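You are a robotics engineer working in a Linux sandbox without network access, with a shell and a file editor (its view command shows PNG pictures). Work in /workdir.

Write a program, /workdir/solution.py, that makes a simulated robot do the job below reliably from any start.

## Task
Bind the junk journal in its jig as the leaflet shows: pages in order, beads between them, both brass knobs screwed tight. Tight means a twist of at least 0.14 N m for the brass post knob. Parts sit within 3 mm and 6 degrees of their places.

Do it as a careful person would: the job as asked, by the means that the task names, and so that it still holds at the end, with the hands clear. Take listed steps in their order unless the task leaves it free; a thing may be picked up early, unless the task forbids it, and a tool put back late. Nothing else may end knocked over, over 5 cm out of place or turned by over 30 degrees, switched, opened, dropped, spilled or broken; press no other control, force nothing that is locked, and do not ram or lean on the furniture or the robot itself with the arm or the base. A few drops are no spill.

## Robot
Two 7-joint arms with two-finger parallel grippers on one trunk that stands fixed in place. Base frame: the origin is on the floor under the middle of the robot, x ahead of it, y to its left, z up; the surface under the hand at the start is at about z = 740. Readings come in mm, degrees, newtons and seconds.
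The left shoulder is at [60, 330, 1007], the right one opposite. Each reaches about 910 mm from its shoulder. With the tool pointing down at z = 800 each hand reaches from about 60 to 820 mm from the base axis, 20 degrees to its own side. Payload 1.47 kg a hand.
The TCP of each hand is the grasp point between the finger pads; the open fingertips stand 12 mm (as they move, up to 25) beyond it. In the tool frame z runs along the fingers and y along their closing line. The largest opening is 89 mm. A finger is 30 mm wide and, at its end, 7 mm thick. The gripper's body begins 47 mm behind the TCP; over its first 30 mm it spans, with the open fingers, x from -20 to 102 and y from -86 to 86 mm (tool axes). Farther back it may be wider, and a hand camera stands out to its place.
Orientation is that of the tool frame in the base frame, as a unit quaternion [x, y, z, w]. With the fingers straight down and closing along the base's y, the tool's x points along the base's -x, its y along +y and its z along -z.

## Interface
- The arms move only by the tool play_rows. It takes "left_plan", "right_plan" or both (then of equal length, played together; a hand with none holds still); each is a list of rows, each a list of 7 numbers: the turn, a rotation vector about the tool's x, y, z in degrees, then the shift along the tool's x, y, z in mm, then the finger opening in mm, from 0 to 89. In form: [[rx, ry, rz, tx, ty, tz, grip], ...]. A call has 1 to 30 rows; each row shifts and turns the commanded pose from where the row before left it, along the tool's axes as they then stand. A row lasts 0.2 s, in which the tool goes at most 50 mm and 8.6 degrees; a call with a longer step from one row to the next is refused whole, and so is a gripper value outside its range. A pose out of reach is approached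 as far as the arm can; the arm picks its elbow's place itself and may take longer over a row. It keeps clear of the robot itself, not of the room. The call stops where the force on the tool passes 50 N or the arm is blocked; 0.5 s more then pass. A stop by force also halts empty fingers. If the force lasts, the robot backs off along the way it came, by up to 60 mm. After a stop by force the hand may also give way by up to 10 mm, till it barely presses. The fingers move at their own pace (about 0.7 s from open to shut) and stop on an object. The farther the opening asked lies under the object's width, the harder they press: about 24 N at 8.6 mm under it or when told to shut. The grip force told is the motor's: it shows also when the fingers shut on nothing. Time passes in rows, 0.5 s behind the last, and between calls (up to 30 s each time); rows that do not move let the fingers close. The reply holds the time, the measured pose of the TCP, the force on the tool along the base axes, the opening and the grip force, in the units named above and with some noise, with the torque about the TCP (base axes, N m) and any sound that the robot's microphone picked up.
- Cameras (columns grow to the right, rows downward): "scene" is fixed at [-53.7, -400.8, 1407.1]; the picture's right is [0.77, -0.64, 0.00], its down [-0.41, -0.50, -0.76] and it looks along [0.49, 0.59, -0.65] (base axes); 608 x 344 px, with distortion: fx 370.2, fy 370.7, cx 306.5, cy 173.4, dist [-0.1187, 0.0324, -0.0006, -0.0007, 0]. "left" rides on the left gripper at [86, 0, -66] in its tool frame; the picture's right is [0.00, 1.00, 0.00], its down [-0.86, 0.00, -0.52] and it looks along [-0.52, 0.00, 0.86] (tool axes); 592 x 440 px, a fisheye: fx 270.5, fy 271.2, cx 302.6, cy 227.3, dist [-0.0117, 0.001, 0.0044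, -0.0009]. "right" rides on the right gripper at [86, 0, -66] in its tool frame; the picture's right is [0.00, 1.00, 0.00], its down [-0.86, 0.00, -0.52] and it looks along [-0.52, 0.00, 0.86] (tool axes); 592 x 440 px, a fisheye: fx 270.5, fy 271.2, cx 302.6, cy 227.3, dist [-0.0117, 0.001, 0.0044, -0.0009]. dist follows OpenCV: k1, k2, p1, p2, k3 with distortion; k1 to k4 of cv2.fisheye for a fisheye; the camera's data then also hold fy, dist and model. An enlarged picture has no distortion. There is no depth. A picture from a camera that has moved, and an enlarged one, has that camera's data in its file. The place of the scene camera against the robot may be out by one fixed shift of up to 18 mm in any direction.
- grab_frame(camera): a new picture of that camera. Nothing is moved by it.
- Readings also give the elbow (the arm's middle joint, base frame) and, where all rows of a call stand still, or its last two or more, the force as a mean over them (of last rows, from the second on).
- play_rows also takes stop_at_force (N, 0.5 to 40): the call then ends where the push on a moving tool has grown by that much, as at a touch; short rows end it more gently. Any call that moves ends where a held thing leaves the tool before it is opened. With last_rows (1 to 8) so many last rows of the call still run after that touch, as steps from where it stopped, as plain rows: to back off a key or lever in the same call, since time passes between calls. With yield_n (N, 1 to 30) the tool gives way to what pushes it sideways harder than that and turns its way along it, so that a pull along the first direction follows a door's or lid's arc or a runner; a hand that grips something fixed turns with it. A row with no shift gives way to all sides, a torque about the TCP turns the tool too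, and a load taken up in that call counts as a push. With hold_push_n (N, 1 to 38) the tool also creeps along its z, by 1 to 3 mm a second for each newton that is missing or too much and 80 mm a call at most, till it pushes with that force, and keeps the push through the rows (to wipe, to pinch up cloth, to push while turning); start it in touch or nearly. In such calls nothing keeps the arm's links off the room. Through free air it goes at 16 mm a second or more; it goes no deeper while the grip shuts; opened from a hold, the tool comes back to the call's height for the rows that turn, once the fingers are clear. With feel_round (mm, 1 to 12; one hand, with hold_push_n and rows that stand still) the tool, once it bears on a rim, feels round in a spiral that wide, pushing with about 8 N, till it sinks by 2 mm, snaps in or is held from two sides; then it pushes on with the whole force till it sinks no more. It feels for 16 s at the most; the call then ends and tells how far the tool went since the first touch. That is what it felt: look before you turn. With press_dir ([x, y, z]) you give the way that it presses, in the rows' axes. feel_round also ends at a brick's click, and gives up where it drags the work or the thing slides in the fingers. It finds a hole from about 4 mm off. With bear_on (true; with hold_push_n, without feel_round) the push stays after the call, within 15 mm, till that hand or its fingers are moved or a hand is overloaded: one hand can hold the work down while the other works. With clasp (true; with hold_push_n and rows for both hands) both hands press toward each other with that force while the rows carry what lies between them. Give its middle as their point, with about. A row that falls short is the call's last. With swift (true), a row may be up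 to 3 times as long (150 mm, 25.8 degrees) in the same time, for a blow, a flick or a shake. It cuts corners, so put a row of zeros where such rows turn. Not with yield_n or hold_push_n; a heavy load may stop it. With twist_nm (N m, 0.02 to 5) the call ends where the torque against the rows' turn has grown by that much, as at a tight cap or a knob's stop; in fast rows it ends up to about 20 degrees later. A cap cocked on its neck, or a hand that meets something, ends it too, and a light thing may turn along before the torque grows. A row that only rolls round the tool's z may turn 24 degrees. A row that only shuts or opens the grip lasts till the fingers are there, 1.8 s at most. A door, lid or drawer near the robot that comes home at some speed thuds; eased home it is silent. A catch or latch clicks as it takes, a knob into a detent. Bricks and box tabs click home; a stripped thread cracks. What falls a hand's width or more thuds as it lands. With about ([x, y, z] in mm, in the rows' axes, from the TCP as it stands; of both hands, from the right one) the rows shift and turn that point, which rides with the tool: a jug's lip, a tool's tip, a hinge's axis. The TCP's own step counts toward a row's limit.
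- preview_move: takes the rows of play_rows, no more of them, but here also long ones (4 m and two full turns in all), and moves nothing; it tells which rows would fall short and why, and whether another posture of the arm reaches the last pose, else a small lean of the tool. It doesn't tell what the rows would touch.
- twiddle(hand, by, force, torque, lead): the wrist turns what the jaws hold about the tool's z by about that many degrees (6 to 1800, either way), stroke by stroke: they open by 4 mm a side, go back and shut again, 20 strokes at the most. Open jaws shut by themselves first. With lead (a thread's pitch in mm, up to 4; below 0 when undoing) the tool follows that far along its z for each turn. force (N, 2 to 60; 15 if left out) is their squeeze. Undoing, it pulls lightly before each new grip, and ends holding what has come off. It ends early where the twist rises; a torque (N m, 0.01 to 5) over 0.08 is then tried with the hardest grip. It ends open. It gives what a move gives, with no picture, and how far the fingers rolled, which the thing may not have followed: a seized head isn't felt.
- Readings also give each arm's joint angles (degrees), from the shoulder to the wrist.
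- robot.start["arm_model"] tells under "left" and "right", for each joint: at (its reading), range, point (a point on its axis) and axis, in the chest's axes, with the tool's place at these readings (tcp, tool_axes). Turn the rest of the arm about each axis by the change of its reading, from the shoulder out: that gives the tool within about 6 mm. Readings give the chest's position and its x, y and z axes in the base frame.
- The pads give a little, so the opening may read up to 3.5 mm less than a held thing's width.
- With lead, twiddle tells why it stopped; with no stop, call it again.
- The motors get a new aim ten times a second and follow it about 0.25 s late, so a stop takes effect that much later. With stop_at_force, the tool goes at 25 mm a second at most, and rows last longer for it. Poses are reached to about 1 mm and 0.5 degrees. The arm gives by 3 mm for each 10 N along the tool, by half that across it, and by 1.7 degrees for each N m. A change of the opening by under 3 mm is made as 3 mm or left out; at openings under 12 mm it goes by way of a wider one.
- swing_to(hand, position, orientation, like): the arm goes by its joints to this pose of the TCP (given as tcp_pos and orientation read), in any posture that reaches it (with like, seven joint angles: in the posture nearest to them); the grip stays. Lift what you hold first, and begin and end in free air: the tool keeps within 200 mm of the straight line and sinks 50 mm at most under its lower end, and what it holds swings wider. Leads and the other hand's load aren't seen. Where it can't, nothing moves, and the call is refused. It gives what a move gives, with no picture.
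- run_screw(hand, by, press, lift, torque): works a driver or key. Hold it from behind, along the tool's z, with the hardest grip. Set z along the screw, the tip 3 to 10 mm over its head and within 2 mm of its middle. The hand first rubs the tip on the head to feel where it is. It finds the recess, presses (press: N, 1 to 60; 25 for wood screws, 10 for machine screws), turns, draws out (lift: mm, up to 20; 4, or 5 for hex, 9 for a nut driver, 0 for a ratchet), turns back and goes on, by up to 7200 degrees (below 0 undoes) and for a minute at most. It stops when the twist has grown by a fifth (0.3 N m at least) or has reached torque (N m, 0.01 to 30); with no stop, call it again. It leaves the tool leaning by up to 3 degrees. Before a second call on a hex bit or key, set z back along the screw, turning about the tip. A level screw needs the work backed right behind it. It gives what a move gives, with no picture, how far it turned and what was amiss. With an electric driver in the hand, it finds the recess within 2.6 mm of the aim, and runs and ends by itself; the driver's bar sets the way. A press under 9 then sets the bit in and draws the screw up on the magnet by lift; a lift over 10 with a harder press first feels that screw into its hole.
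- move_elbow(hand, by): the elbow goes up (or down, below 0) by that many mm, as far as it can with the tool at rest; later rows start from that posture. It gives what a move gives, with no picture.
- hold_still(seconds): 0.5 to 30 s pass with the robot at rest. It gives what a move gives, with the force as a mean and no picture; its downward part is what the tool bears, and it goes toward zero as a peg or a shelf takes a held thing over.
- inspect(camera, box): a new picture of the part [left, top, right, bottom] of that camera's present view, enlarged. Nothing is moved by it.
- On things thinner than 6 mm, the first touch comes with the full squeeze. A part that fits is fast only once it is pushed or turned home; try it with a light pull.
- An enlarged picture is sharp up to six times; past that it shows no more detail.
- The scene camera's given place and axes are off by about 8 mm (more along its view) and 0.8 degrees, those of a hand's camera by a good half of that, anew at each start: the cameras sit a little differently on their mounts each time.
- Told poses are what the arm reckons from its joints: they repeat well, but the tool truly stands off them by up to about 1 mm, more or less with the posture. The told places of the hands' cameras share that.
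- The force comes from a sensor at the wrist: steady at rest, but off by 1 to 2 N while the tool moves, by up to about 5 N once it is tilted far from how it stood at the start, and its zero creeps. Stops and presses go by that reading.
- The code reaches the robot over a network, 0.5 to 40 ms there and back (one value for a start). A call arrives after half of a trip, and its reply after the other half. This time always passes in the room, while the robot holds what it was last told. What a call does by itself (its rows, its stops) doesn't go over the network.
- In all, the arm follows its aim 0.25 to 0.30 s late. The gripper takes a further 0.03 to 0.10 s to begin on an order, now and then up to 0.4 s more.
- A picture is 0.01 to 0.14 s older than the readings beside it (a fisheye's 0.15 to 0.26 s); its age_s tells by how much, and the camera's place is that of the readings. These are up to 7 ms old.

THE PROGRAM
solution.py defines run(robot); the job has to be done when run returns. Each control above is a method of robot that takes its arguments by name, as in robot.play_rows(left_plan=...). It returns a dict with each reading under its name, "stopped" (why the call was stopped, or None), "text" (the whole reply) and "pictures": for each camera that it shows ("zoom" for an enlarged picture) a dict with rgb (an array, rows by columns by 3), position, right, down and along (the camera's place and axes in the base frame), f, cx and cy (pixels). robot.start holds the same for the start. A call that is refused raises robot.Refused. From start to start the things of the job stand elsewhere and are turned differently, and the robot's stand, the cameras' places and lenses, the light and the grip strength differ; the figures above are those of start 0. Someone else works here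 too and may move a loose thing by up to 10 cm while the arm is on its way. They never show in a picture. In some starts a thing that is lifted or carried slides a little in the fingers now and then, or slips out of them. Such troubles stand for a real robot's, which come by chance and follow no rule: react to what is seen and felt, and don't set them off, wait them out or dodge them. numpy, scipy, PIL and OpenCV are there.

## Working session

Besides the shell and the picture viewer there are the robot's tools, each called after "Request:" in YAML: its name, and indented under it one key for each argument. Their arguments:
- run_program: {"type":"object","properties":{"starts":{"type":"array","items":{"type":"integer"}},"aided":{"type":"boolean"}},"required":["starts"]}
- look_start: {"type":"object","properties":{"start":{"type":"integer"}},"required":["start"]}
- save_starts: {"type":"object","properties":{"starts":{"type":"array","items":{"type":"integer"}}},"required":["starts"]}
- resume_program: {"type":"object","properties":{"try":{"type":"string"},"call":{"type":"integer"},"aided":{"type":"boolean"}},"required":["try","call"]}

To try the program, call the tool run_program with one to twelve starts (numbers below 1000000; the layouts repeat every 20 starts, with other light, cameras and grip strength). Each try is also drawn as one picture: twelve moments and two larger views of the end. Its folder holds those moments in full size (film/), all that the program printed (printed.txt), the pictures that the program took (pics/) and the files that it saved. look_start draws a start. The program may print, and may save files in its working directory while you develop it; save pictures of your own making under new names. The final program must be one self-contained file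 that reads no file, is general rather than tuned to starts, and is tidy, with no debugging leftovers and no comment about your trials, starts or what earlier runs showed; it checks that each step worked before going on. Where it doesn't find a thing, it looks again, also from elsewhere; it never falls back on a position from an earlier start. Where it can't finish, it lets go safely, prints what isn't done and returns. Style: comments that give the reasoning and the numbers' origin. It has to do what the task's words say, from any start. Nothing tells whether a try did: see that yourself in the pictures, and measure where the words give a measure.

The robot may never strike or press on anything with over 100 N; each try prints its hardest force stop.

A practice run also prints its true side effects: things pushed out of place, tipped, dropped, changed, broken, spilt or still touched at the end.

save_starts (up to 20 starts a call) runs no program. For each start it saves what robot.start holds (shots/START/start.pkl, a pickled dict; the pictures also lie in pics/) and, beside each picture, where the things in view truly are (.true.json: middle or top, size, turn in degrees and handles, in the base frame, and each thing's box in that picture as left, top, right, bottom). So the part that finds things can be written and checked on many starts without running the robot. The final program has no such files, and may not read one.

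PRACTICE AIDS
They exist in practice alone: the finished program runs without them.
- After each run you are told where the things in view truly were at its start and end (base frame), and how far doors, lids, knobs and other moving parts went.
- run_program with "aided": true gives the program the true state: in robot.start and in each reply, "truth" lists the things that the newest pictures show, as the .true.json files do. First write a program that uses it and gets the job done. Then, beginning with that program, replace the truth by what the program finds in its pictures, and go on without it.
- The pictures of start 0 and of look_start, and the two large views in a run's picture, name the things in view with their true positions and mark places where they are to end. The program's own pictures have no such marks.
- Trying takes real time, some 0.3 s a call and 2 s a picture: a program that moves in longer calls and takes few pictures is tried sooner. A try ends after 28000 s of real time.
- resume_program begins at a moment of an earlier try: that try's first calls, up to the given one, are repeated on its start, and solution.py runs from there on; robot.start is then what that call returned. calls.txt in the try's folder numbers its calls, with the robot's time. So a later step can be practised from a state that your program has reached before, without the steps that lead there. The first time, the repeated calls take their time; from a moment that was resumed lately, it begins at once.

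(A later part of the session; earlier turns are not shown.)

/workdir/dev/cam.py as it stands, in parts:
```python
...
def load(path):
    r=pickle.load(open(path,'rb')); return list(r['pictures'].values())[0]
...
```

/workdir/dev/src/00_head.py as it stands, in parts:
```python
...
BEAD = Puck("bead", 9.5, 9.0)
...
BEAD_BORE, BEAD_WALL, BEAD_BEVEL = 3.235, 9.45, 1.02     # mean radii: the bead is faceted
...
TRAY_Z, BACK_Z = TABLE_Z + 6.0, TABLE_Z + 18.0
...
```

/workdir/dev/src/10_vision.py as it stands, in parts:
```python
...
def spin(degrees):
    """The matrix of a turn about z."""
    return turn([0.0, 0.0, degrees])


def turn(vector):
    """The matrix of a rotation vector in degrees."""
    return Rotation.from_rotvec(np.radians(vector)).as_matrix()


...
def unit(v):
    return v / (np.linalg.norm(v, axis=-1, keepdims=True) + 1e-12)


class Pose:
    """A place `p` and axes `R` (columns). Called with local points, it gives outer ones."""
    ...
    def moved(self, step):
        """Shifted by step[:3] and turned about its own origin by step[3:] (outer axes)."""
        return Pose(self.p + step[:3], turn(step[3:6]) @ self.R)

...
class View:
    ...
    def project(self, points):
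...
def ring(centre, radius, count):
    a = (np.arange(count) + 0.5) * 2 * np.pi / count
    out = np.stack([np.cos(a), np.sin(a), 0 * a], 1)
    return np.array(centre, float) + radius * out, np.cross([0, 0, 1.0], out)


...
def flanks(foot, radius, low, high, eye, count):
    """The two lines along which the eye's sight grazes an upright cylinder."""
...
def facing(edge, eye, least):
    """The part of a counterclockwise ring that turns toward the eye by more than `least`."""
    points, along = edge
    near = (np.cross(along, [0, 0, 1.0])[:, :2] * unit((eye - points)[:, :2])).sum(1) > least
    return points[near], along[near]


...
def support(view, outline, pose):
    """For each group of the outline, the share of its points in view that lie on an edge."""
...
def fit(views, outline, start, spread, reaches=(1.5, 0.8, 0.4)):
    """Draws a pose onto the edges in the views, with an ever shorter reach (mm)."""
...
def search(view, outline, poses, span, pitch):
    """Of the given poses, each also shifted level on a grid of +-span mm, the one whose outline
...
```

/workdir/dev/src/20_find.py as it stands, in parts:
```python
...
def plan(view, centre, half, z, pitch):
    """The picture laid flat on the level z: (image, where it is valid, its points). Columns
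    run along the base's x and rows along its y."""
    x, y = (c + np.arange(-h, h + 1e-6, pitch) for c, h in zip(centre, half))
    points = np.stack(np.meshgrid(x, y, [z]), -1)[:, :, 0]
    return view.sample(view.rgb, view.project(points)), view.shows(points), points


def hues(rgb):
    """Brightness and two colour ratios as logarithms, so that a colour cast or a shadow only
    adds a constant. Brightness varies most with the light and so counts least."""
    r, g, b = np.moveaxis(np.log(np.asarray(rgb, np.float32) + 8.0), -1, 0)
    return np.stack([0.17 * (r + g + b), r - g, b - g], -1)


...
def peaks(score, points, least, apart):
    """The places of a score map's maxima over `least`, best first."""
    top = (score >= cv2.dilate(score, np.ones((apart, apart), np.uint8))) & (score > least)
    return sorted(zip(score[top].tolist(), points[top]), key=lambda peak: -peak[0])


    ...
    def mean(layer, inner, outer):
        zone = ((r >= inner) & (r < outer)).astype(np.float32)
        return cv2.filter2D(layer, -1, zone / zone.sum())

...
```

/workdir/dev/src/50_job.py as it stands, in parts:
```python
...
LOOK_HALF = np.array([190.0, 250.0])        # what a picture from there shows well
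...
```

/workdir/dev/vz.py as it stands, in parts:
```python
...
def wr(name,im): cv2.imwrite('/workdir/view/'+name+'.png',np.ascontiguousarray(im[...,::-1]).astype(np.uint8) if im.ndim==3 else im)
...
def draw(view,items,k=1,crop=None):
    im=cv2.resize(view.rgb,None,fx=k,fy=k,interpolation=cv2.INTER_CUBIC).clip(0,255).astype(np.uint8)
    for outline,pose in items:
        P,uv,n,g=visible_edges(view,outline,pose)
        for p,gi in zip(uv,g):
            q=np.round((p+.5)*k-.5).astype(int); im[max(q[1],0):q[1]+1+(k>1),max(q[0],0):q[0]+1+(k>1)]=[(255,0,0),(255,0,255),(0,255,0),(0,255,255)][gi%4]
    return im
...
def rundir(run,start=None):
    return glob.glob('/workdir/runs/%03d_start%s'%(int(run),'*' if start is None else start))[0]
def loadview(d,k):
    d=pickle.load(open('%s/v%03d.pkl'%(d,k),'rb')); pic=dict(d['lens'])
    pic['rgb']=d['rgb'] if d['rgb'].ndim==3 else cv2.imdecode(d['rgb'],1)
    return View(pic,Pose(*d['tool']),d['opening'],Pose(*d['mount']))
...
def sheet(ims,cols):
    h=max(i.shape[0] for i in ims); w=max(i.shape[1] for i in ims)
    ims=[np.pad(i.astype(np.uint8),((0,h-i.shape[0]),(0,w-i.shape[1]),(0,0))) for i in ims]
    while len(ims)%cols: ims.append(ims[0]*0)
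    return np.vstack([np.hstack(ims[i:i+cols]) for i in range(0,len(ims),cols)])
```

```bash
cd /workdir/dev; sed -n 290,600p src/50_job.py; cat debug_tail.py; cat rep.sh; cat vz.py; cat x_a.py
```

```text
                + 1e6 * self.beyond(handles, 25.0))
        spot = points.reshape(-1, 3)[cost.argmin()]
        trace_log('  spot', spot, count.ravel()[cost.argmin()])
        return Pose(spot + [0.0, 0.0, part.height] - middle_of(part))

    def fetch(self, part):
        """Gets a loose part into the left hand."""
        pose, view = self.find(part)
        if self.beyond((pose @ grasp(part, 0.0)).p):
            spot = self.free_spot(view, part, pose)
            self.park(self.left)
            self.pick(self.right, view, part, pose)
            self.set_down(self.right, spot)
            self.park(self.right)
            pose, view = self.find(part)
        self.pick(self.left, view, part, pose)

    # ---- threading ----

    def sight_posts(self):
        """Measures both posts from where the hand will be with a leaf, which will hide them.
        What is left of the camera's and the arm's errors then drops out."""
        for lost in (False, True):
            if lost:
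                self.find_jig()
            over = self.jig @ Pose([0.0, 0.0, POST_HEIGHT + POST_GAP + FRONT.height])
            self.travel(self.left, over @ grasp(FRONT, LEAF_YAW))
            view = self.left.close_up([self.post_top(0), self.post_top(1)], 14.0)
            jig = measure_posts(view, self.jig, self.bare, 4.0)
            if jig:
                self.jig = jig
                return
        raise Miss("the posts do not show")

    def line_up(self, post):
        """Brings the load over its post and measures how it sits in the fingers by now. Returns
        the tool's pose as a function of the gap between the load and the post's top."""
        hand, load = self.left, self.left.load
        part, is_leaf = load.part, isinstance(load.part, Leaf)
        axes, aside, tops = self.jig.R, np.zeros(3), [self.post_top(0), self.post_top(1)]
        if not is_leaf:
            tops = [tops[post]]
            yaw = hand.easy_yaw(tops[0], BEAD_YAW) if part is BEAD else self.wound_yaw(post)
            # Held 18 mm past the post, it leaves the post in the camera's sight.
            axes, aside = spin(yaw - load.held.inverse().yaw), spin(yaw) @ [18.0, 0.0, 0.0]

        def tool(gap, shift=np.zeros(3)):
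            place = np.mean(tops, axis=0) + shift + [0.0, 0.0, gap + part.height]
            return Pose(place, axes) @ load.held.inverse()

        self.carry(hand, tool(POST_GAP, aside))
        guess = hand.pose @ load.held
        feet = np.array(tops) - [0.0, 0.0, self.bare]
        view = hand.close_up([*guess(extent(part)), *tops, *feet], 5.0)
        seen = measure(view, part, guess, 4.0, 2.0)
        if not seen:
            raise Miss(f"the {part.name} no longer sits square in the fingers")
        load.held = hand.pose.inverse() @ seen
        if not is_leaf:
            top = measure_post(view, tops[0], min(self.bare, 15.0))
            if top is None:
                raise Miss("the post is not where it was")
            self.jig, tops = Pose(self.jig.p + top - tops[0], self.jig.R), [top]
        return tool

    def slide_down(self, tool, rest):
        """Lowers the load along the post till it rests, at the gap `rest`. Where it catches on
        the way, a small circle in the air just above lines it up, or nudges the loose jig."""
        hand, name = self.left, self.left.load.part.name
        hand.go(tool(POST_GAP - 3.0))
        hand.go(tool(5.0))
        free = hand.push
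        # Slowly over the post's end and the ledge 11 mm under it, where its thread stops.
        stages = [(-14.0, 1.0), (rest + 4.0, 4.0)] if rest < -24.0 else [(rest + 2.2, 1.0)]
        for gap, step in stages:
            for radius in (0.8, 0.8, 1.3, 1.8, None):
                caught = hand.feel(tool(gap), step, 2.0 + step / 2) or hand.push > free + 1.5
                trace_log('lower', gap, caught, tool(0.0).step_to(hand.pose)[:3], hand.readings['left_force'])
                if not caught:
                    break
                if radius is None:
                    raise Miss(f"the {name} caught on the post")
                hand.stir(at_height(tool(0.0), hand.pose.p[2] - 1.5), radius)
        touched = hand.feel(tool(rest - 4.0), 1.0, 3.0)
        trace_log('seated', touched, tool(rest).step_to(hand.pose)[:3], hand.readings['left_force'])
        if not touched or abs(hand.pose.p[2] - tool(rest).p[2]) > 2.5:
            raise Miss(f"the {name} did not come to rest where it should")

    def thread(self, post):
        """Puts the left hand's load on its post or posts, and keeps hold of it."""
        part = self.left.load.part
        under = self.seat(part, post).p[2] - part.height - BACK_Z - POST_HEIGHT
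        for last in (False, False, True):
            try:
                return self.slide_down(self.line_up(post), -KNOB_SINK if part is KNOB else under)
            except Miss as miss:
                trace_log('AGAIN', miss)
                if last or not self.left.holds(part):
                    raise

    def sight_seated(self, part, post):
        """The part's pose if it is seen on its post; a knob may still be up on its thread."""
        seat = self.seat(part, post)
        slack = POST_HEIGHT - self.level - KNOB_SINK if part is KNOB else 0.0
        guess, yaw = raised(seat, slack / 2), self.left.pose.yaw
        for more in (0.0, 90.0, -90.0):
            self.look_down_on(seat(middle_of(part)), 170.0, yaw + more)
            view = self.left.close_up(guess(extent(part)), 10.0)
            seen = measure(view, part, guess, 4.0, 2.0 if isinstance(part, Leaf) else 0.0)
            if seen and (abs(seen.p - guess.p) < [2.5, 2.5, 2.5 + slack / 2]).all():
                return seen
        return None

    def add(self, part, post, again):
        """One bead or leaf, from the tray onto the stack."""
        # What slips out on its way down the posts may well have fallen into its place.
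        if again and self.sight_seated(part, post):
            return
        if again or isinstance(part, Leaf):
            self.sight_posts()
        self.fetch(part)
        self.thread(post)
        self.left.release(part)
        if not self.sight_seated(part, post):
            raise Miss(f"the {part.name} is not seen in its place")

    # ---- the knobs ----

    def wound_yaw(self, post):
        """The yaw at which a stroke begins."""
        return self.left.mid_yaw(self.post_top(post)) + STROKE / 2

    def sight_knob(self, post):
        """Measures the knob on its post. Returns how far it still is from the cover."""
        seat = self.seat(KNOB, post)
        guess = raised(seat, 2.5)
        seen = measure(self.left.close_up(guess(extent(KNOB)), 10.0), KNOB, guess, 5.0)
        if not seen:
            raise Miss("the knob does not show between the fingers")
        self.jig = Pose(self.jig.p + (seen.p - seat.p) * [1, 1, 0], self.jig.R)
        return seen.p[2] - seat.p[2]

    def close_on_knob(self, post, yaw):
        """Shuts on the knob with the fingertips 3 mm over the cover. It is measured from the
        grip's own pose, as a grip off its middle drags the loose jig round. Returns how far
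        the knob still is from the cover."""
        hand = self.left

        def around(lift=0.0):
            tips = self.jig([POST_X[post], 0.0, self.level + 3.0 + lift])
            return upright(tips + [0.0, 0.0, finger_reach(2 * KNOB.radius)], yaw)

        hand.order = 2 * KNOB.radius + FINGER_PLAY
        if np.linalg.norm(hand.pose.p - around().p) > 6.0:
            self.travel(hand, around(26.0))
            self.sight_knob(post)
            hand.go(around(20.0))
            if hand.feel(around(), 2.0, 3.0):
                raise Miss("the fingers met something beside the knob")
        else:
            hand.go(around())
            hand.ease_arm()
        gap = self.sight_knob(post)
        hand.go(around())
        hand.grip(2 * KNOB.radius - SQUEEZE)
        if not hand.holds(KNOB):
            raise Miss("the knob is not in the fingers")
        return gap

    def fit_knob(self, post, again):
        """Puts a knob on its post and runs it down till it is snug: about six turns."""
        hand = self.left
        if not (again and self.sight_seated(KNOB, post)):
            if again:
                self.find_jig()
            self.fetch(KNOB)
            self.thread(post)
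            hand.load = None                        # once it has been turned, it cannot be lifted
            hand.screw(STROKE, np.zeros(3), SNUG_NM)
            hand.release(KNOB)
        home = self.post_top(post)
        for _ in range(14):
            gap = self.close_on_knob(post, self.wound_yaw(post))
            # A stroke drags the loose jig by about a millimetre; the next one takes it back.
            snug = hand.screw(STROKE, np.clip(home - self.post_top(post), -2.0, 2.0), SNUG_NM)
            trace_log('stroke', gap, snug, wrap(hand.pose.yaw - self.wound_yaw(post)), hand.readings['left_force'], hand.readings['left_wrist_torque'], hand.readings['left_joint angles'][6])
            hand.release(KNOB)
            if snug and gap < 1.6:                  # a stroke's 0.6 mm, and 1 mm of doubt
                return
        raise Miss("the knob does not run down its thread")

    def twist(self, post):
        """Turns a snug knob till it resists with the full twist. It is done briskly, since the
        jig creeps round on the table for as long as the twist lasts."""
        hand = self.left
        for wanted in TIGHT_NM:
            zero = hand.twist
            self.close_on_knob(post, hand.mid_yaw(self.post_top(post)))
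            # The stop counts from the twist that shutting on the knob's facets has left.
            y0, t0 = hand.pose.yaw, hand.twist
            hand.play([[0.0, 0.0, 3.0, 0.0, 0.0, 0.0]] * 20,
                      twist_nm=wanted + max(zero - hand.twist, 0.0))
            resisted = "torque" in (hand.readings["stopped"] or "")
            trace_log('twist', wanted, zero, t0, resisted, wrap(y0 - hand.pose.yaw), hand.twist, hand.readings['left_grasp_force'])
            hand.release(KNOB)
            if resisted:
                return
        raise Miss("the knob did not come up to its twist")

    def tighten(self, again):
        if again:
            self.find_jig()
        # Tightening the second knob may ease the first, so each is tried once more.
        for post in (0, 1, 0, 1):
            self.twist(post)

    # ---- the whole ----

    def recover(self):
        """After a miss: what is still held goes back where it lay, and the hands go clear."""
        for hand in (self.right, self.left):
            if hand.load and hand.holds(hand.load.part):
                self.set_down(hand, hand.load.origin)
            elif hand.load:
                self.last_seen[hand.load.part] = (hand.pose @ hand.load.held)(
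                    middle_of(hand.load.part))
                hand.load = None
            elif hand.order < hand.opening - 2.0 or hand.opening < 20.0:
                hand.grip(min(hand.opening + FINGER_PLAY + 2.0, 89.0))
            if hand is self.right:
                self.park(hand)
            else:
                self.travel(hand, at_height(hand.aim, max(hand.aim.p[2], TRAVEL_Z)))

    def attempt(self, what, step):
        """Runs step(again) till it goes through."""
        for count in range(TRIES):
            try:
                if count:
                    self.recover()
                step(count > 0)
                trace_log('DONE', what, self.left.readings['t'], self.left.joints, self)
                return
            except Miss as miss:
                print(f"{what}: {miss}")
                trace_log('MISS', what, miss)
        raise GiveUp(what)

    def bind(self):
        self.survey()
        self.attempt("parking the right hand", lambda again: self.park(self.right))
        self.attempt("calibrating the camera", lambda again: self.calibrate())
        self.attempt("finding the jig", lambda again: self.find_jig())
        for leaf in LEAVES:
            for post in (0, 1):
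                self.attempt(f"bead {post + 1} under the {leaf.name}", partial(self.add, BEAD, post))
            self.attempt(f"the {leaf.name}", partial(self.add, leaf, None))
            self.top_leaf, self.level = leaf, self.level + BEAD.height + leaf.height
        # Both knobs are snug before either is tightened, so that neither drags the cover round.
        for post in (0, 1):
            self.attempt(f"knob {post + 1}", partial(self.fit_knob, post))
        self.attempt("tightening the knobs", self.tighten)

    def withdraw(self):
        try:
            self.recover()
            self.park(self.left)
        except Miss as miss:
            print(f"withdrawing: {miss}")


def run(robot):
    binder = Binder(robot)
    try:
        binder.bind()
        print("The journal is bound and both knobs are tight.")
    except GiveUp as step:
        print(f"Not done: {step}, and all that comes after it.")
    binder.withdraw()


# ===== development only =====
import pickle as _pk, time as _time, glob as _glob
_n = [0]
_PARTS = {p.name: p for p in (*LEAVES, BACK, BEAD, KNOB)}
def trace_log(*a):
    def f(x):
        if isinstance(x, np.ndarray): return np.array2string(x, precision=2, suppress_small=True, max_line_width=300)
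        if isinstance(x, float): return '%.2f' % x
        if isinstance(x, Binder):
            _pk.dump(dict(mount=(x.left.mount.p, x.left.mount.R), jig=x.jig and (x.jig.p, x.jig.R), level=x.level, top=x.top_leaf.name, border=x.border,
                          seen={k.name: v for k, v in x.last_seen.items()}), open('s%03d.pkl' % _n[0], 'wb'))
            return ''
        return str(x)
    with open('log.txt', 'a') as o: print('#%d' % _n[0], *map(f, a), file=o)
_call = Hand.call
def _logged(self, control, **arguments):
    _n[0] += 1
    reply = _call(self, control, **arguments)
    with open('poses.txt', 'a') as o:
        print(_n[0], control, self.side, reply.get('t'), np.round(self.pose.p, 1), round(self.pose.yaw, 1), self.opening, self.joints, self.readings[self.side + '_force'], self.readings[self.side + '_wrist_torque'], file=o)
    if reply.get('pictures'):
        pic = list(reply['pictures'].values())[0]
        _pk.dump(dict(rgb=cv2.imencode('.png', pic['rgb'])[1], lens={k: v for k, v in pic.items() if k != 'rgb'}, tool=(self.pose.p, self.pose.R), opening=self.opening, mount=(self.mount.p, self.mount.R)), open('v%03d.pkl' % _n[0], 'wb'))
    if reply.get('stopped') and 'as much as was asked' not in reply['stopped'] and 'torque grew' not in reply['stopped']: trace_log('STOP', reply['stopped'])
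    for line in reply['text'].split('\n'):
        if any(w in line for w in ('sound', 'hear', 'thud', 'click', 'crack')): trace_log('SOUND', line)
        elif ('out of reach' in line or 'short' in line) and control == 'play_rows': trace_log('SHORT', line)
    return reply
Hand.call = _logged
def resumed(robot, run, start, call):
    """A Binder on a resumed try, whose robot.start has no pictures."""
    s0 = _pk.load(open('/workdir/shots/%d/start.pkl' % start, 'rb'))
    class P:
        def __getattr__(self, n): return getattr(robot, n)
    p = P(); p.start = s0
    b = Binder(p)
    b.left.readings.update({k: v for k, v in robot.start.items() if k != 'pictures'})
    for h in (b.left, b.right):
        h.aim = h.pose; h.order = h.opening
    d = _pk.load(open('/workdir/runs/%03d_start%d/s%03d.pkl' % (run, start, call), 'rb'))
    b.left.mount = Pose(*d['mount']); b.jig = d['jig'] and Pose(*d['jig']); b.level = d['level']; b.top_leaf = _PARTS[d['top']]; b.border = d['border']
    b.last_seen = {_PARTS[k]: v for k, v in d['seen'].items()}
    return b
#!/bin/bash
# short report of a run's tries
for d in $(ls -d /workdir/runs/$(printf %03d $1)_* | sort -t t -k3 -n); do echo "== $(basename $d): $(grep -c DONE $d/log.txt) done, catches $(grep -c 'lower.*True' $d/log.txt); $(tail -1 $d/printed.txt)"; grep -E "MISS|AGAIN|STOP|SOUND|SHORT" $d/log.txt | cut -c1-190 | head -${2:-8}; done
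import pickle, cv2, numpy as np, glob, sys
np.set_printoptions(suppress=True,linewidth=200,precision=2)
import types
S=types.ModuleType('S'); sys.modules['S']=S
exec(compile(''.join(open(f).read() for f in sorted(glob.glob('/workdir/dev/src/*.py'))),'S','exec'),S.__dict__)
from S import *
A0=np.array([[0,1,0],[-.8562,0,-.5166],[-.5166,0,.8562]]).T
M0=Pose([86,0,-66.4],Rotation.from_matrix(A0).as_matrix())
def wr(name,im): cv2.imwrite('/workdir/view/'+name+'.png',np.ascontiguousarray(im[...,::-1]).astype(np.uint8) if im.ndim==3 else im)
def oldview(path,mount,opening=89):
    r=pickle.load(open(path,'rb')); return View(list(r['pictures'].values())[0],Pose(*r['pose']),opening,mount)
def draw(view,items,k=1,crop=None):
    im=cv2.resize(view.rgb,None,fx=k,fy=k,interpolation=cv2.INTER_CUBIC).clip(0,255).astype(np.uint8)
    for outline,pose in items:
        P,uv,n,g=visible_edges(view,outline,pose)
        for p,gi in zip(uv,g):
            q=np.round((p+.5)*k-.5).astype(int); im[max(q[1],0):q[1]+1+(k>1),max(q[0],0):q[0]+1+(k>1)]=[(255,0,0),(255,0,255),(0,255,0),(0,255,255)][gi%4]
    return im
S.trace_log=lambda *a: None
def rundir(run,start=None):
    return glob.glob('/workdir/runs/%03d_start%s'%(int(run),'*' if start is None else start))[0]
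def loadview(d,k):
    d=pickle.load(open('%s/v%03d.pkl'%(d,k),'rb')); pic=dict(d['lens'])
    pic['rgb']=d['rgb'] if d['rgb'].ndim==3 else cv2.imdecode(d['rgb'],1)
    return View(pic,Pose(*d['tool']),d['opening'],Pose(*d['mount']))
def runviews(d):
    return {k:loadview(d,k) for k in sorted(int(v.split('/v')[-1][:-4]) for v in glob.glob(d+'/v[0-9]*.pkl'))}
def sheet(ims,cols):
    h=max(i.shape[0] for i in ims); w=max(i.shape[1] for i in ims)
    ims=[np.pad(i.astype(np.uint8),((0,h-i.shape[0]),(0,w-i.shape[1]),(0,0))) for i in ims]
    while len(ims)%cols: ims.append(ims[0]*0)
    return np.vstack([np.hstack(ims[i:i+cols]) for i in range(0,len(ims),cols)])

def run(robot):
    import json
    start = 2 if robot.start['left_tcp_pos'][0] > 322 and robot.start['left_tcp_pos'][0] < 330 else 19 if robot.start['left_tcp_pos'][0] < 322 else 10
    call = int(sorted(_glob.glob('/workdir/runs/048_start%d/s[0-9]*.pkl' % start))[-1][-7:-4])
    b = resumed(robot, 48, start, call); h = b.left; h.order = 30.0
    def things():
        T = robot.grab_frame(camera='left')['truth']; return T if isinstance(T, list) else T['things']
    print(start, h.joints); h.ease_arm(); print(h.joints)
    seen = {}
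    for view, spot in b.views(BEAD):
        if spot[1] > b.border + 500: continue
        for t in things():
            if t['name'] == 'spacer bead': seen[tuple(t['centre'])] = t
    trace_log('SCATTERED', b)
    recs = []
    for c, t in seen.items():
        print(c, t['yaw'], t['tilt'], t['foot_top_z'])
        if t['tilt'] == 0 and c[2] == 750: continue
        for yaw in (0.0, 90.0):
            try:
                b.look_down_on(np.array(c) + spin(yaw) @ [0, 100.0, 0], 180.0, yaw)
                h.close_up([c], 30.0); recs.append((_n[0], c, t['tilt']))
            except Miss as m: print(m)
    json.dump(dict(beads=list(seen.values()), recs=recs), open('scatter.json', 'w'))
```

```bash
cd /workdir/dev; cat > t.py <<'EOF'
from vz import *
import json, time
def askew_outline(puck, eye):
    """about its middle, seen from any side"""
    half = math.copysign(puck.height / 2, eye[2]); bev = math.copysign(BEAD_BEVEL, half)
    wall = puck.radius - 0.05
    edges = [flanks(np.zeros(3), wall, bev - half, half - bev, eye, 8),
             ring([0, 0, half - bev/2], wall - BEAD_BEVEL/2, 40),
             facing(ring([0, 0, bev - half], wall, 40), eye, 0.1)]
    if puck is BEAD and abs(unit(eye)[2]) > 0.25: edges.append(ring([0, 0, half], BEAD_BORE, 24))
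    return edges
def measure_askew(views, puck, place):
    outline = partial(askew_outline, puck)
    axes = [spin(a) @ turn([t,0,0]) for t in range(0,91,15) for a in np.linspace(0,360,2+t//5,endpoint=False)]
    out=[]
    for first, second in (views, views[::-1]):
        start = search(first, outline, [Pose(place, R) for R in axes], 14, 1.0)
        sight = unit(start.p - first.camera.p)
        start = search(second, outline, [start.moved([*d*sight,0,0,0]) for d in range(-20, 21)], 0, 1.0)
        pose = fit(views, outline, start, (3,3,3,10,10,10), (2,1.2,.7))
        out.append((np.mean([support(v, outline, pose).mean() for v in views]), pose))
    return max(out,key=lambda o:o[0]), [o[0] for o in out]
if __name__=='__main__':
  rng=np.random.default_rng(0); ims=[]
  for d in (rundir(48,14),rundir(49,2),rundir(50,19)):
    J=json.load(open(d+'/scatter.json')); recs=J['recs']
    by={}
    for k,c,t in recs: by.setdefault(tuple(c),[]).append((k,t))
    for c,l in by.items():
        if len(l)<2: continue
        views=[loadview(d,k) for k,_ in l]
        t0=time.time(); place=np.array([*(np.array(c[:2])+rng.uniform(-4,4,2)),TRAY_Z+7])
        (s,pose),ss=measure_askew(views,BEAD,place)
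        print(d[-11:],[k for k,_ in l],c,l[0][1],'->',pose.p-c,round(pose.tilt),np.array(ss),round(time.time()-t0,1))
        ims+=[cv2.resize(draw(v,[(partial(askew_outline,BEAD),pose)],1)[60:-60,60:-60],(190,190),interpolation=cv2.INTER_AREA) for v in views]
  wr('a',sheet(ims,8))
EOF
python3 t.py
```

```text
048_start14 [234, 238] (309.0, 11.0, 750.0) 0 -> [ 0.64  0.18 -0.26] 4 [0.69 0.68] 1.4
048_start14 [242, 246] (403.0, 100.0, 744.0) 0 -> [-0.29  0.35  0.05] 5 [0.52 0.52] 1.4
048_start14 [250, 254] (423.0, 123.0, 744.0) 0 -> [ 0.15  0.28 -0.38] 5 [0.57 0.55] 1.4
048_start14 [257, 260] (270.0, -107.0, 750.0) 0 -> [ 0.35 -0.36  0.23] 5 [0.6  0.63] 1.4
048_start14 [263, 266] (271.0, -159.0, 750.0) 0 -> [ 0.37 -0.3  -0.22] 4 [0.66 0.66] 1.3
048_start14 [269, 272] (361.0, 5.0, 750.0) 180 -> [-0.1  -0.41  0.14] 5 [0.65 0.66] 1.3
048_start14 [276, 280] (322.0, -4.0, 750.0) 0 -> [-0.31  0.22 -0.54] 5 [0.5  0.53] 1.3
048_start14 [284, 288] (402.0, 223.0, 762.0) 0 -> [ 0.35 -0.19  0.22] 5 [0.58 0.71] 1.3
048_start14 [291, 294] (424.0, -9.0, 753.0) 0 -> [ 0.43  0.58 -0.35] 6 [0.56 0.55] 1.3
048_start14 [297, 300] (323.0, -158.0, 750.0) 0 -> [ 0.32 -0.46  0.03] 5 [0.67 0.69] 1.4
/049_start2 [29, 33] (315.0, 107.0, 749.0) 90 -> [-0.17  0.63 -0.42] 88 [0.31 0.64] 1.3
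/049_start2 [36, 39] (408.0, 84.0, 752.0) 170 -> [ 0.06 -0.    0.08] 12 [0.6 0.6] 1.4
/049_start2 [42, 45] (419.0, 10.0, 753.0) 0 -> [0.69 0.53 0.18] 6 [0.46 0.5 ] 1.3
/049_start2 [48, 51] (361.0, 110.0, 744.0) 180 -> [-0.35 -0.16 -0.33] 5 [0.51 0.53] 1.3
/049_start2 [55, 59] (387.0, 144.0, 762.0) 0 -> [-0.35  0.71  0.43] 3 [0.6  0.48] 1.3
/049_start2 [62, 65] (449.0, 110.0, 749.0) 90 -> [ 0.28  0.7  -0.34] 88 [0.4  0.56] 1.3
050_start19 [30, 35] (486.0, 120.0, 749.0) 90 -> [-0.37  0.27 -0.6 ] 88 [0.8  0.39] 1.2
050_start19 [39, 43] (388.0, 118.0, 744.0) 0 -> [ 0.08 -0.13  0.3 ] 0 [0.61 0.59] 1.2
050_start19 [46, 49] (431.0, 222.0, 762.0) 0 -> [-0.23  0.03  0.88] 5 [0.72 0.73] 1.3
050_start19 [52, 55] (449.0, 9.0, 753.0) 0 -> [-0.25 -0.06  0.72] 5 [0.72 0.68] 1.3
050_start19 [58, 62] (283.0, 43.0, 750.0) 180 -> [0.07 0.51 0.38] 5 [0.73 0.73] 1.3
050_start19 [65, 68] (387.0, 144.0, 762.0) 0 -> [ 0.06 -0.22  0.5 ] 3 [0.76 0.75] 1.3
050_start19 [71, 74] (332.0, -79.0, 750.0) 180 -> [ 0.54 -0.34  0.32] 5 [0.69 0.7 ] 1.4
050_start19 [77, 80] (449.0, 95.0, 753.0) 180 -> [ 0.03 -0.17  0.29] 2 [0.78 0.78] 1.3
```

```bash
cd /workdir/dev; cp t.py t_askew.py; cat > t.py <<'EOF'
from vz import *
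import json, time
def find_lumps(view, centre, half, z):
    image, valid, points = plan(view, centre, half, z, 1.0)
    image = hues(cv2.GaussianBlur(image, (0, 0), 1.0))
    dx, dy = (cv2.Sobel(image, cv2.CV_32F, *d, scale=1 / 8) for d in ((1, 0), (0, 1)))
    y, x = np.mgrid[-13:14, -13:14]
    edges = []
    for c, s, _ in ring([0, 0, 0], 1.0, 12)[0].tolist():
        steep = np.linalg.norm(dx * c + dy * s, axis=2) - np.linalg.norm(dx * s - dy * c, axis=2)
        zone = (abs(x * c + y * s - 9.0) < 4.0) & (abs(x * s - y * c) < 2.0)
        edges.append(cv2.dilate(steep, zone.astype(np.uint8)))
    score = np.log(np.clip(edges, 0.002, 0.04)/0.002).mean(0)/3
    mid = cv2.blur(image,(9,9))
    wooden = (mid[...,2] < 0.1) & (mid[...,1] > -0.1)
    score = cv2.GaussianBlur(score*1.0,(0,0),1.5) * wooden * cv2.erode(valid.astype(np.uint8), np.ones((25, 25), np.uint8))
    return peaks(score.astype(np.float32), points, 0.4, 19), mid, points
if __name__=='__main__':
  ims=[]
  for d,ks in ((rundir(49,2),None),(rundir(50,19),None),(rundir(43,3),(420,459))):
    try: J=json.load(open(d+'/scatter.json')); B=J['beads']
    except Exception: B=[dict(centre=[258,74,749],tilt=90)]
    if ks is None: ks=[int(l.split()[0]) for l in open(d+'/poses.txt') if 'grab_frame' in l]
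    for k in ks:
        v=loadview(d,k); spot=v.camera.p+[0.3*250,0,0]
        L,mid,pts=find_lumps(v,spot,LOOK_HALF,TRAY_Z+6)
        s=''; im=v.rgb.astype(np.uint8).copy()
        for i,(sc,p) in enumerate(L[:14]):
            b=min(B,key=lambda b:np.linalg.norm(b['centre'][:2]-p[:2])); e=np.linalg.norm(b['centre'][:2]-p[:2])
            s+=' %.2f%s'%(sc,'' if e>10 else ('f' if b['tilt'] in(0,180) else 'RIM')+'(%d)'%e)
            u=v.project(p).astype(int); cv2.putText(im,str(i),(int(u[0])+8,int(u[1])),0,0.4,(255,0,0),1)
        print(d[-11:],k,len(L),s); ims.append(im)
  wr('a',sheet([ims[i] for i in (0,3,8,-2)],2))
EOF
python3 t.py
```

```text
/049_start2 5 99  1.00f(1) 1.00f(0) 1.00f(0) 1.00f(1) 1.00RIM(3) 1.00 0.99f(9) 0.98f(1) 0.96 0.94f(6) 0.92 0.89RIM(0) 0.89RIM(3) 0.84
/049_start2 8 81  1.00f(7) 1.00f(3) 1.00f(2) 1.00f(2) 1.00RIM(2) 1.00f(3) 1.00 0.99f(5) 0.99 0.99 0.99 0.97 0.96 0.96
/049_start2 11 106  1.00 1.00f(0) 1.00f(0) 1.00f(0) 1.00 1.00f(0) 0.97 0.94f(1) 0.86 0.82 0.81 0.77 0.74 0.73
/049_start2 14 114  1.00 1.00 1.00 1.00 1.00 1.00RIM(1) 1.00f(4) 1.00 1.00 1.00 0.99f(0) 0.99 0.99f(3) 0.98
/049_start2 16 116  1.00 1.00 1.00 1.00 1.00 1.00 1.00 0.98f(1) 0.95 0.87 0.86 0.83 0.82 0.79
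/049_start2 18 114  1.00f(2) 1.00RIM(6) 0.99 0.97RIM(2) 0.94 0.91 0.90RIM(8) 0.89RIM(4) 0.85 0.83 0.82 0.79 0.79 0.78
/049_start2 20 125  1.00RIM(4) 1.00 1.00 1.00 1.00 0.99RIM(1) 0.97 0.96f(7) 0.93 0.92 0.82 0.81 0.80 0.78
/049_start2 23 114  1.00 0.99 0.97 0.91 0.87 0.86 0.84 0.82 0.82 0.80 0.78 0.76 0.74 0.74
/049_start2 25 84  0.88 0.72 0.71 0.71 0.67 0.67 0.66 0.65 0.63 0.62 0.62 0.62 0.61 0.61
050_start19 5 72  1.00f(1) 1.00f(0) 1.00f(1) 1.00 1.00f(5) 1.00 0.99f(0) 0.99f(6) 0.96 0.87 0.85 0.84 0.84 0.83
050_start19 8 86  1.00 1.00f(0) 1.00f(2) 1.00f(9) 1.00f(2) 1.00 1.00 1.00 1.00 1.00f(2) 1.00f(3) 0.99 0.98f(6) 0.93
050_start19 11 66  1.00f(0) 1.00f(2) 1.00f(0) 1.00 1.00f(0) 0.98f(3) 0.95 0.84 0.82 0.78 0.77 0.74 0.73 0.73
050_start19 14 104  1.00f(9) 1.00f(0) 1.00f(4) 1.00 1.00f(0) 1.00 1.00f(1) 1.00 1.00 0.99f(2) 0.99 0.99 0.92 0.92
050_start19 16 66  1.00 1.00 1.00f(2) 0.96f(5) 0.94 0.77 0.75 0.73 0.68 0.67 0.65 0.63 0.62 0.58
050_start19 18 120  1.00f(5) 1.00 1.00f(1) 0.99 0.99 0.99f(6) 0.98 0.88 0.84 0.83 0.79 0.79 0.78 0.78
050_start19 20 134  1.00f(3) 1.00f(3) 1.00 1.00 1.00 0.99 0.99 0.99f(6) 0.98f(1) 0.97 0.94 0.94 0.93 0.93
050_start19 23 119  1.00 0.91 0.90 0.85 0.84 0.80 0.79 0.77 0.77 0.77 0.77 0.76 0.76 0.74
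050_start19 25 80  0.96 0.93 0.84 0.81 0.75 0.68 0.66 0.66 0.65 0.64 0.63 0.63 0.62 0.62
/043_start3 420 73  0.99 0.99 0.86 0.83 0.78 0.77RIM(2) 0.75 0.75 0.74 0.74 0.73 0.71 0.70 0.70
/043_start3 459 72  0.99 0.99 0.85 0.84 0.78RIM(2) 0.74 0.73 0.73 0.69 0.68 0.68 0.67 0.67 0.65
```

View /workdir/view/a.png

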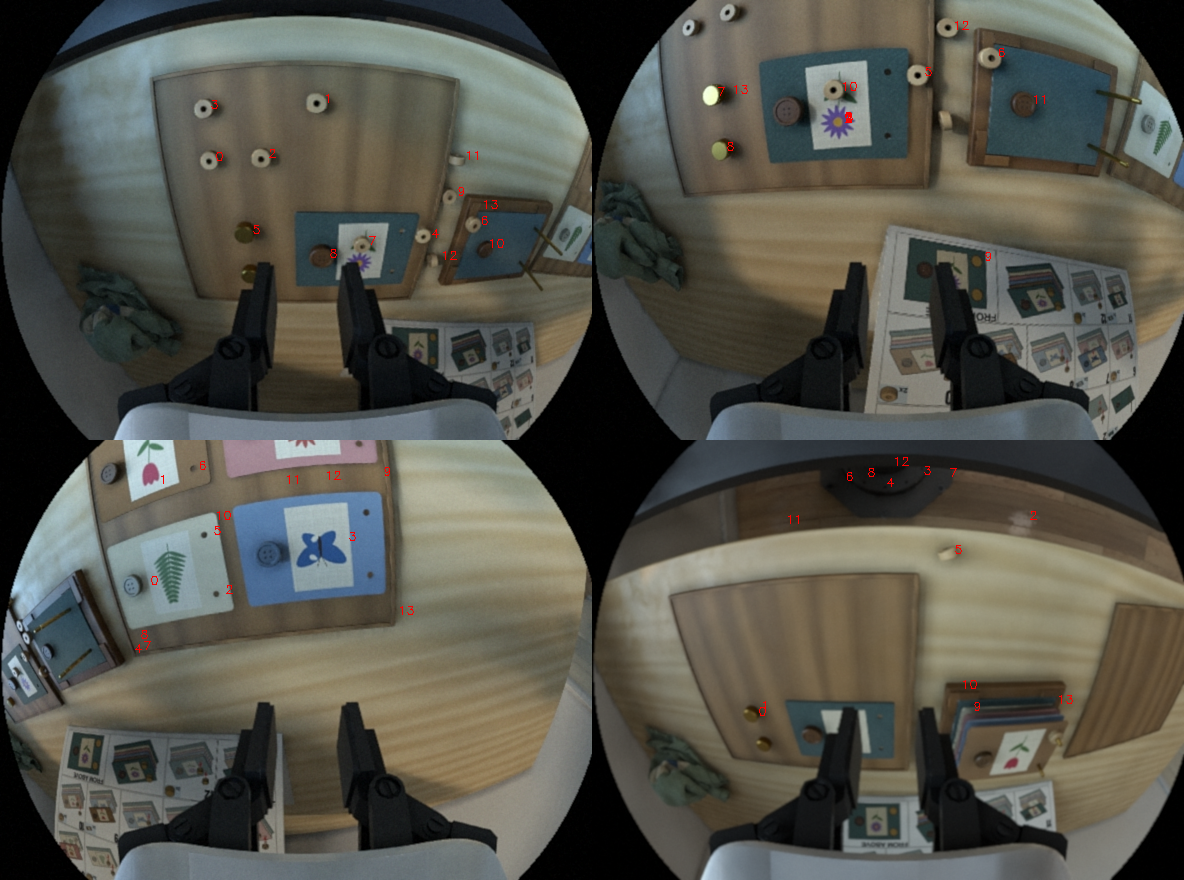

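```bash
cd /workdir/dev; cp t.py t_lump.py; cat > t.py <<'EOF'
from t_lump import *
T=[];F=[]
for d,ks in ((rundir(49,2),None),(rundir(50,19),None),(rundir(48,14),None),(rundir(43,3),(420,459))):
    try: J=json.load(open(d+'/scatter.json')); B=J['beads']
    except Exception: B=[dict(centre=[258,74,749],tilt=90)]
    if ks is None: ks=[int(l.split()[0]) for l in open(d+'/poses.txt') if 'grab_frame' in l][-9:]
    for k in ks:
        v=loadview(d,k); spot=v.camera.p+[0.3*250,0,0]
        L,mid,pts=find_lumps(v,spot,LOOK_HALF,TRAY_Z+6)
        image, valid, points = plan(v, spot, LOOK_HALF, TRAY_Z+6, 1.0)
        H=hues(cv2.GaussianBlur(image,(0,0),1.0)); med=np.median(H[valid],0); hi=np.percentile(H[valid][:,0],80)
        for sc,p in L[:14]:
            if np.linalg.norm(p[:2]-spot[:2])>230: continue
            b=min(B,key=lambda b:np.linalg.norm(b['centre'][:2]-p[:2])); e=np.linalg.norm(b['centre'][:2]-p[:2])
            j,i=(p[:2]-pts[0,0,:2]).round().astype(int); patch=H[max(i-6,0):i+7,max(j-6,0):j+7].reshape(-1,3)
            top=patch[patch[:,0]>np.percentile(patch[:,0],60)].mean(0)
            row=[sc,*(top-med),top[0]-hi,*patch[:,1:].std(0)]
            if e<8 and b['tilt'] not in (0,180): print('RIM',k,np.array(row))
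            (T if e<8 else F).append(row)
T=np.array(T);F=np.array(F); print(len(T),len(F))
for X in (T,F): print(np.percentile(X,[0,5,25,50,75,95,100],axis=0))
ok=lambda X:(X[:,1]>-0.05)&(abs(X[:,2]+0.03)<0.1)&(X[:,3]>-0.08)&(X[:,3]<0.25)&(X[:,5]<0.07)&(X[:,6]<0.09)
print(ok(T).mean(),ok(F).mean(),ok(F).sum()); print(np.sort(F[ok(F),0])[::-1][:40])
EOF
python3 t.py
```

```text
RIM 5 [ 1.    0.17  0.11 -0.11  0.01  0.01  0.04]
RIM 5 [ 0.89  0.17  0.04 -0.02  0.    0.02  0.02]
RIM 5 [ 0.89  0.13  0.13 -0.12 -0.04  0.01  0.02]
RIM 8 [ 1.    0.17  0.12 -0.12 -0.02  0.02  0.04]
RIM 14 [ 1.    0.21 -0.02 -0.    0.12  0.02  0.02]
RIM 18 [ 0.97  0.06  0.15 -0.1  -0.15  0.04  0.07]
RIM 18 [ 0.89  0.09  0.06 -0.   -0.12  0.02  0.04]
RIM 20 [ 1.    0.29 -0.06  0.14  0.18  0.02  0.02]
RIM 20 [ 0.99  0.13  0.04 -0.02  0.02  0.05  0.08]
RIM 420 [ 0.77  0.27 -0.02 -0.    0.08  0.02  0.02]
RIM 459 [ 0.78  0.26 -0.01 -0.01  0.08  0.01  0.02]
95 256
[[ 0.77  0.03 -0.06 -0.12 -0.15  0.01  0.01]
 [ 0.89  0.06 -0.01 -0.1  -0.12  0.01  0.01]
 [ 0.99  0.12  0.02 -0.05 -0.03  0.01  0.02]
 [ 1.    0.17  0.04 -0.02  0.01  0.01  0.02]
 [ 1.    0.21  0.06 -0.    0.06  0.02  0.03]
 [ 1.    0.27  0.12  0.06  0.13  0.02  0.04]
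 [ 1.    0.3   0.15  0.14  0.18  0.07  0.08]]
[[ 0.58 -0.76 -0.15 -0.55 -0.87  0.    0.  ]
 [ 0.63 -0.6  -0.1  -0.45 -0.75  0.01  0.01]
 [ 0.75 -0.26 -0.06 -0.08 -0.42  0.01  0.02]
 [ 0.85 -0.14  0.03  0.02 -0.28  0.02  0.03]
 [ 0.99  0.05  0.12  0.13 -0.08  0.05  0.07]
 [ 1.    0.22  0.19  0.18  0.09  0.11  0.34]
 [ 1.    0.45  0.28  0.21  0.36  0.32  0.39]]
0.8105263157894737 0.1484375 38
[1.   1.   1.   1.   1.   1.   0.99 0.98 0.94 0.93 0.92 0.92 0.91 0.87 0.86 0.85 0.85 0.85 0.82 0.81 0.78 0.77 0.77 0.76 0.76 0.75 0.74 0.74 0.73 0.73 0.73 0.72 0.68 0.65 0.63 0.63 0.62 0.62]
```

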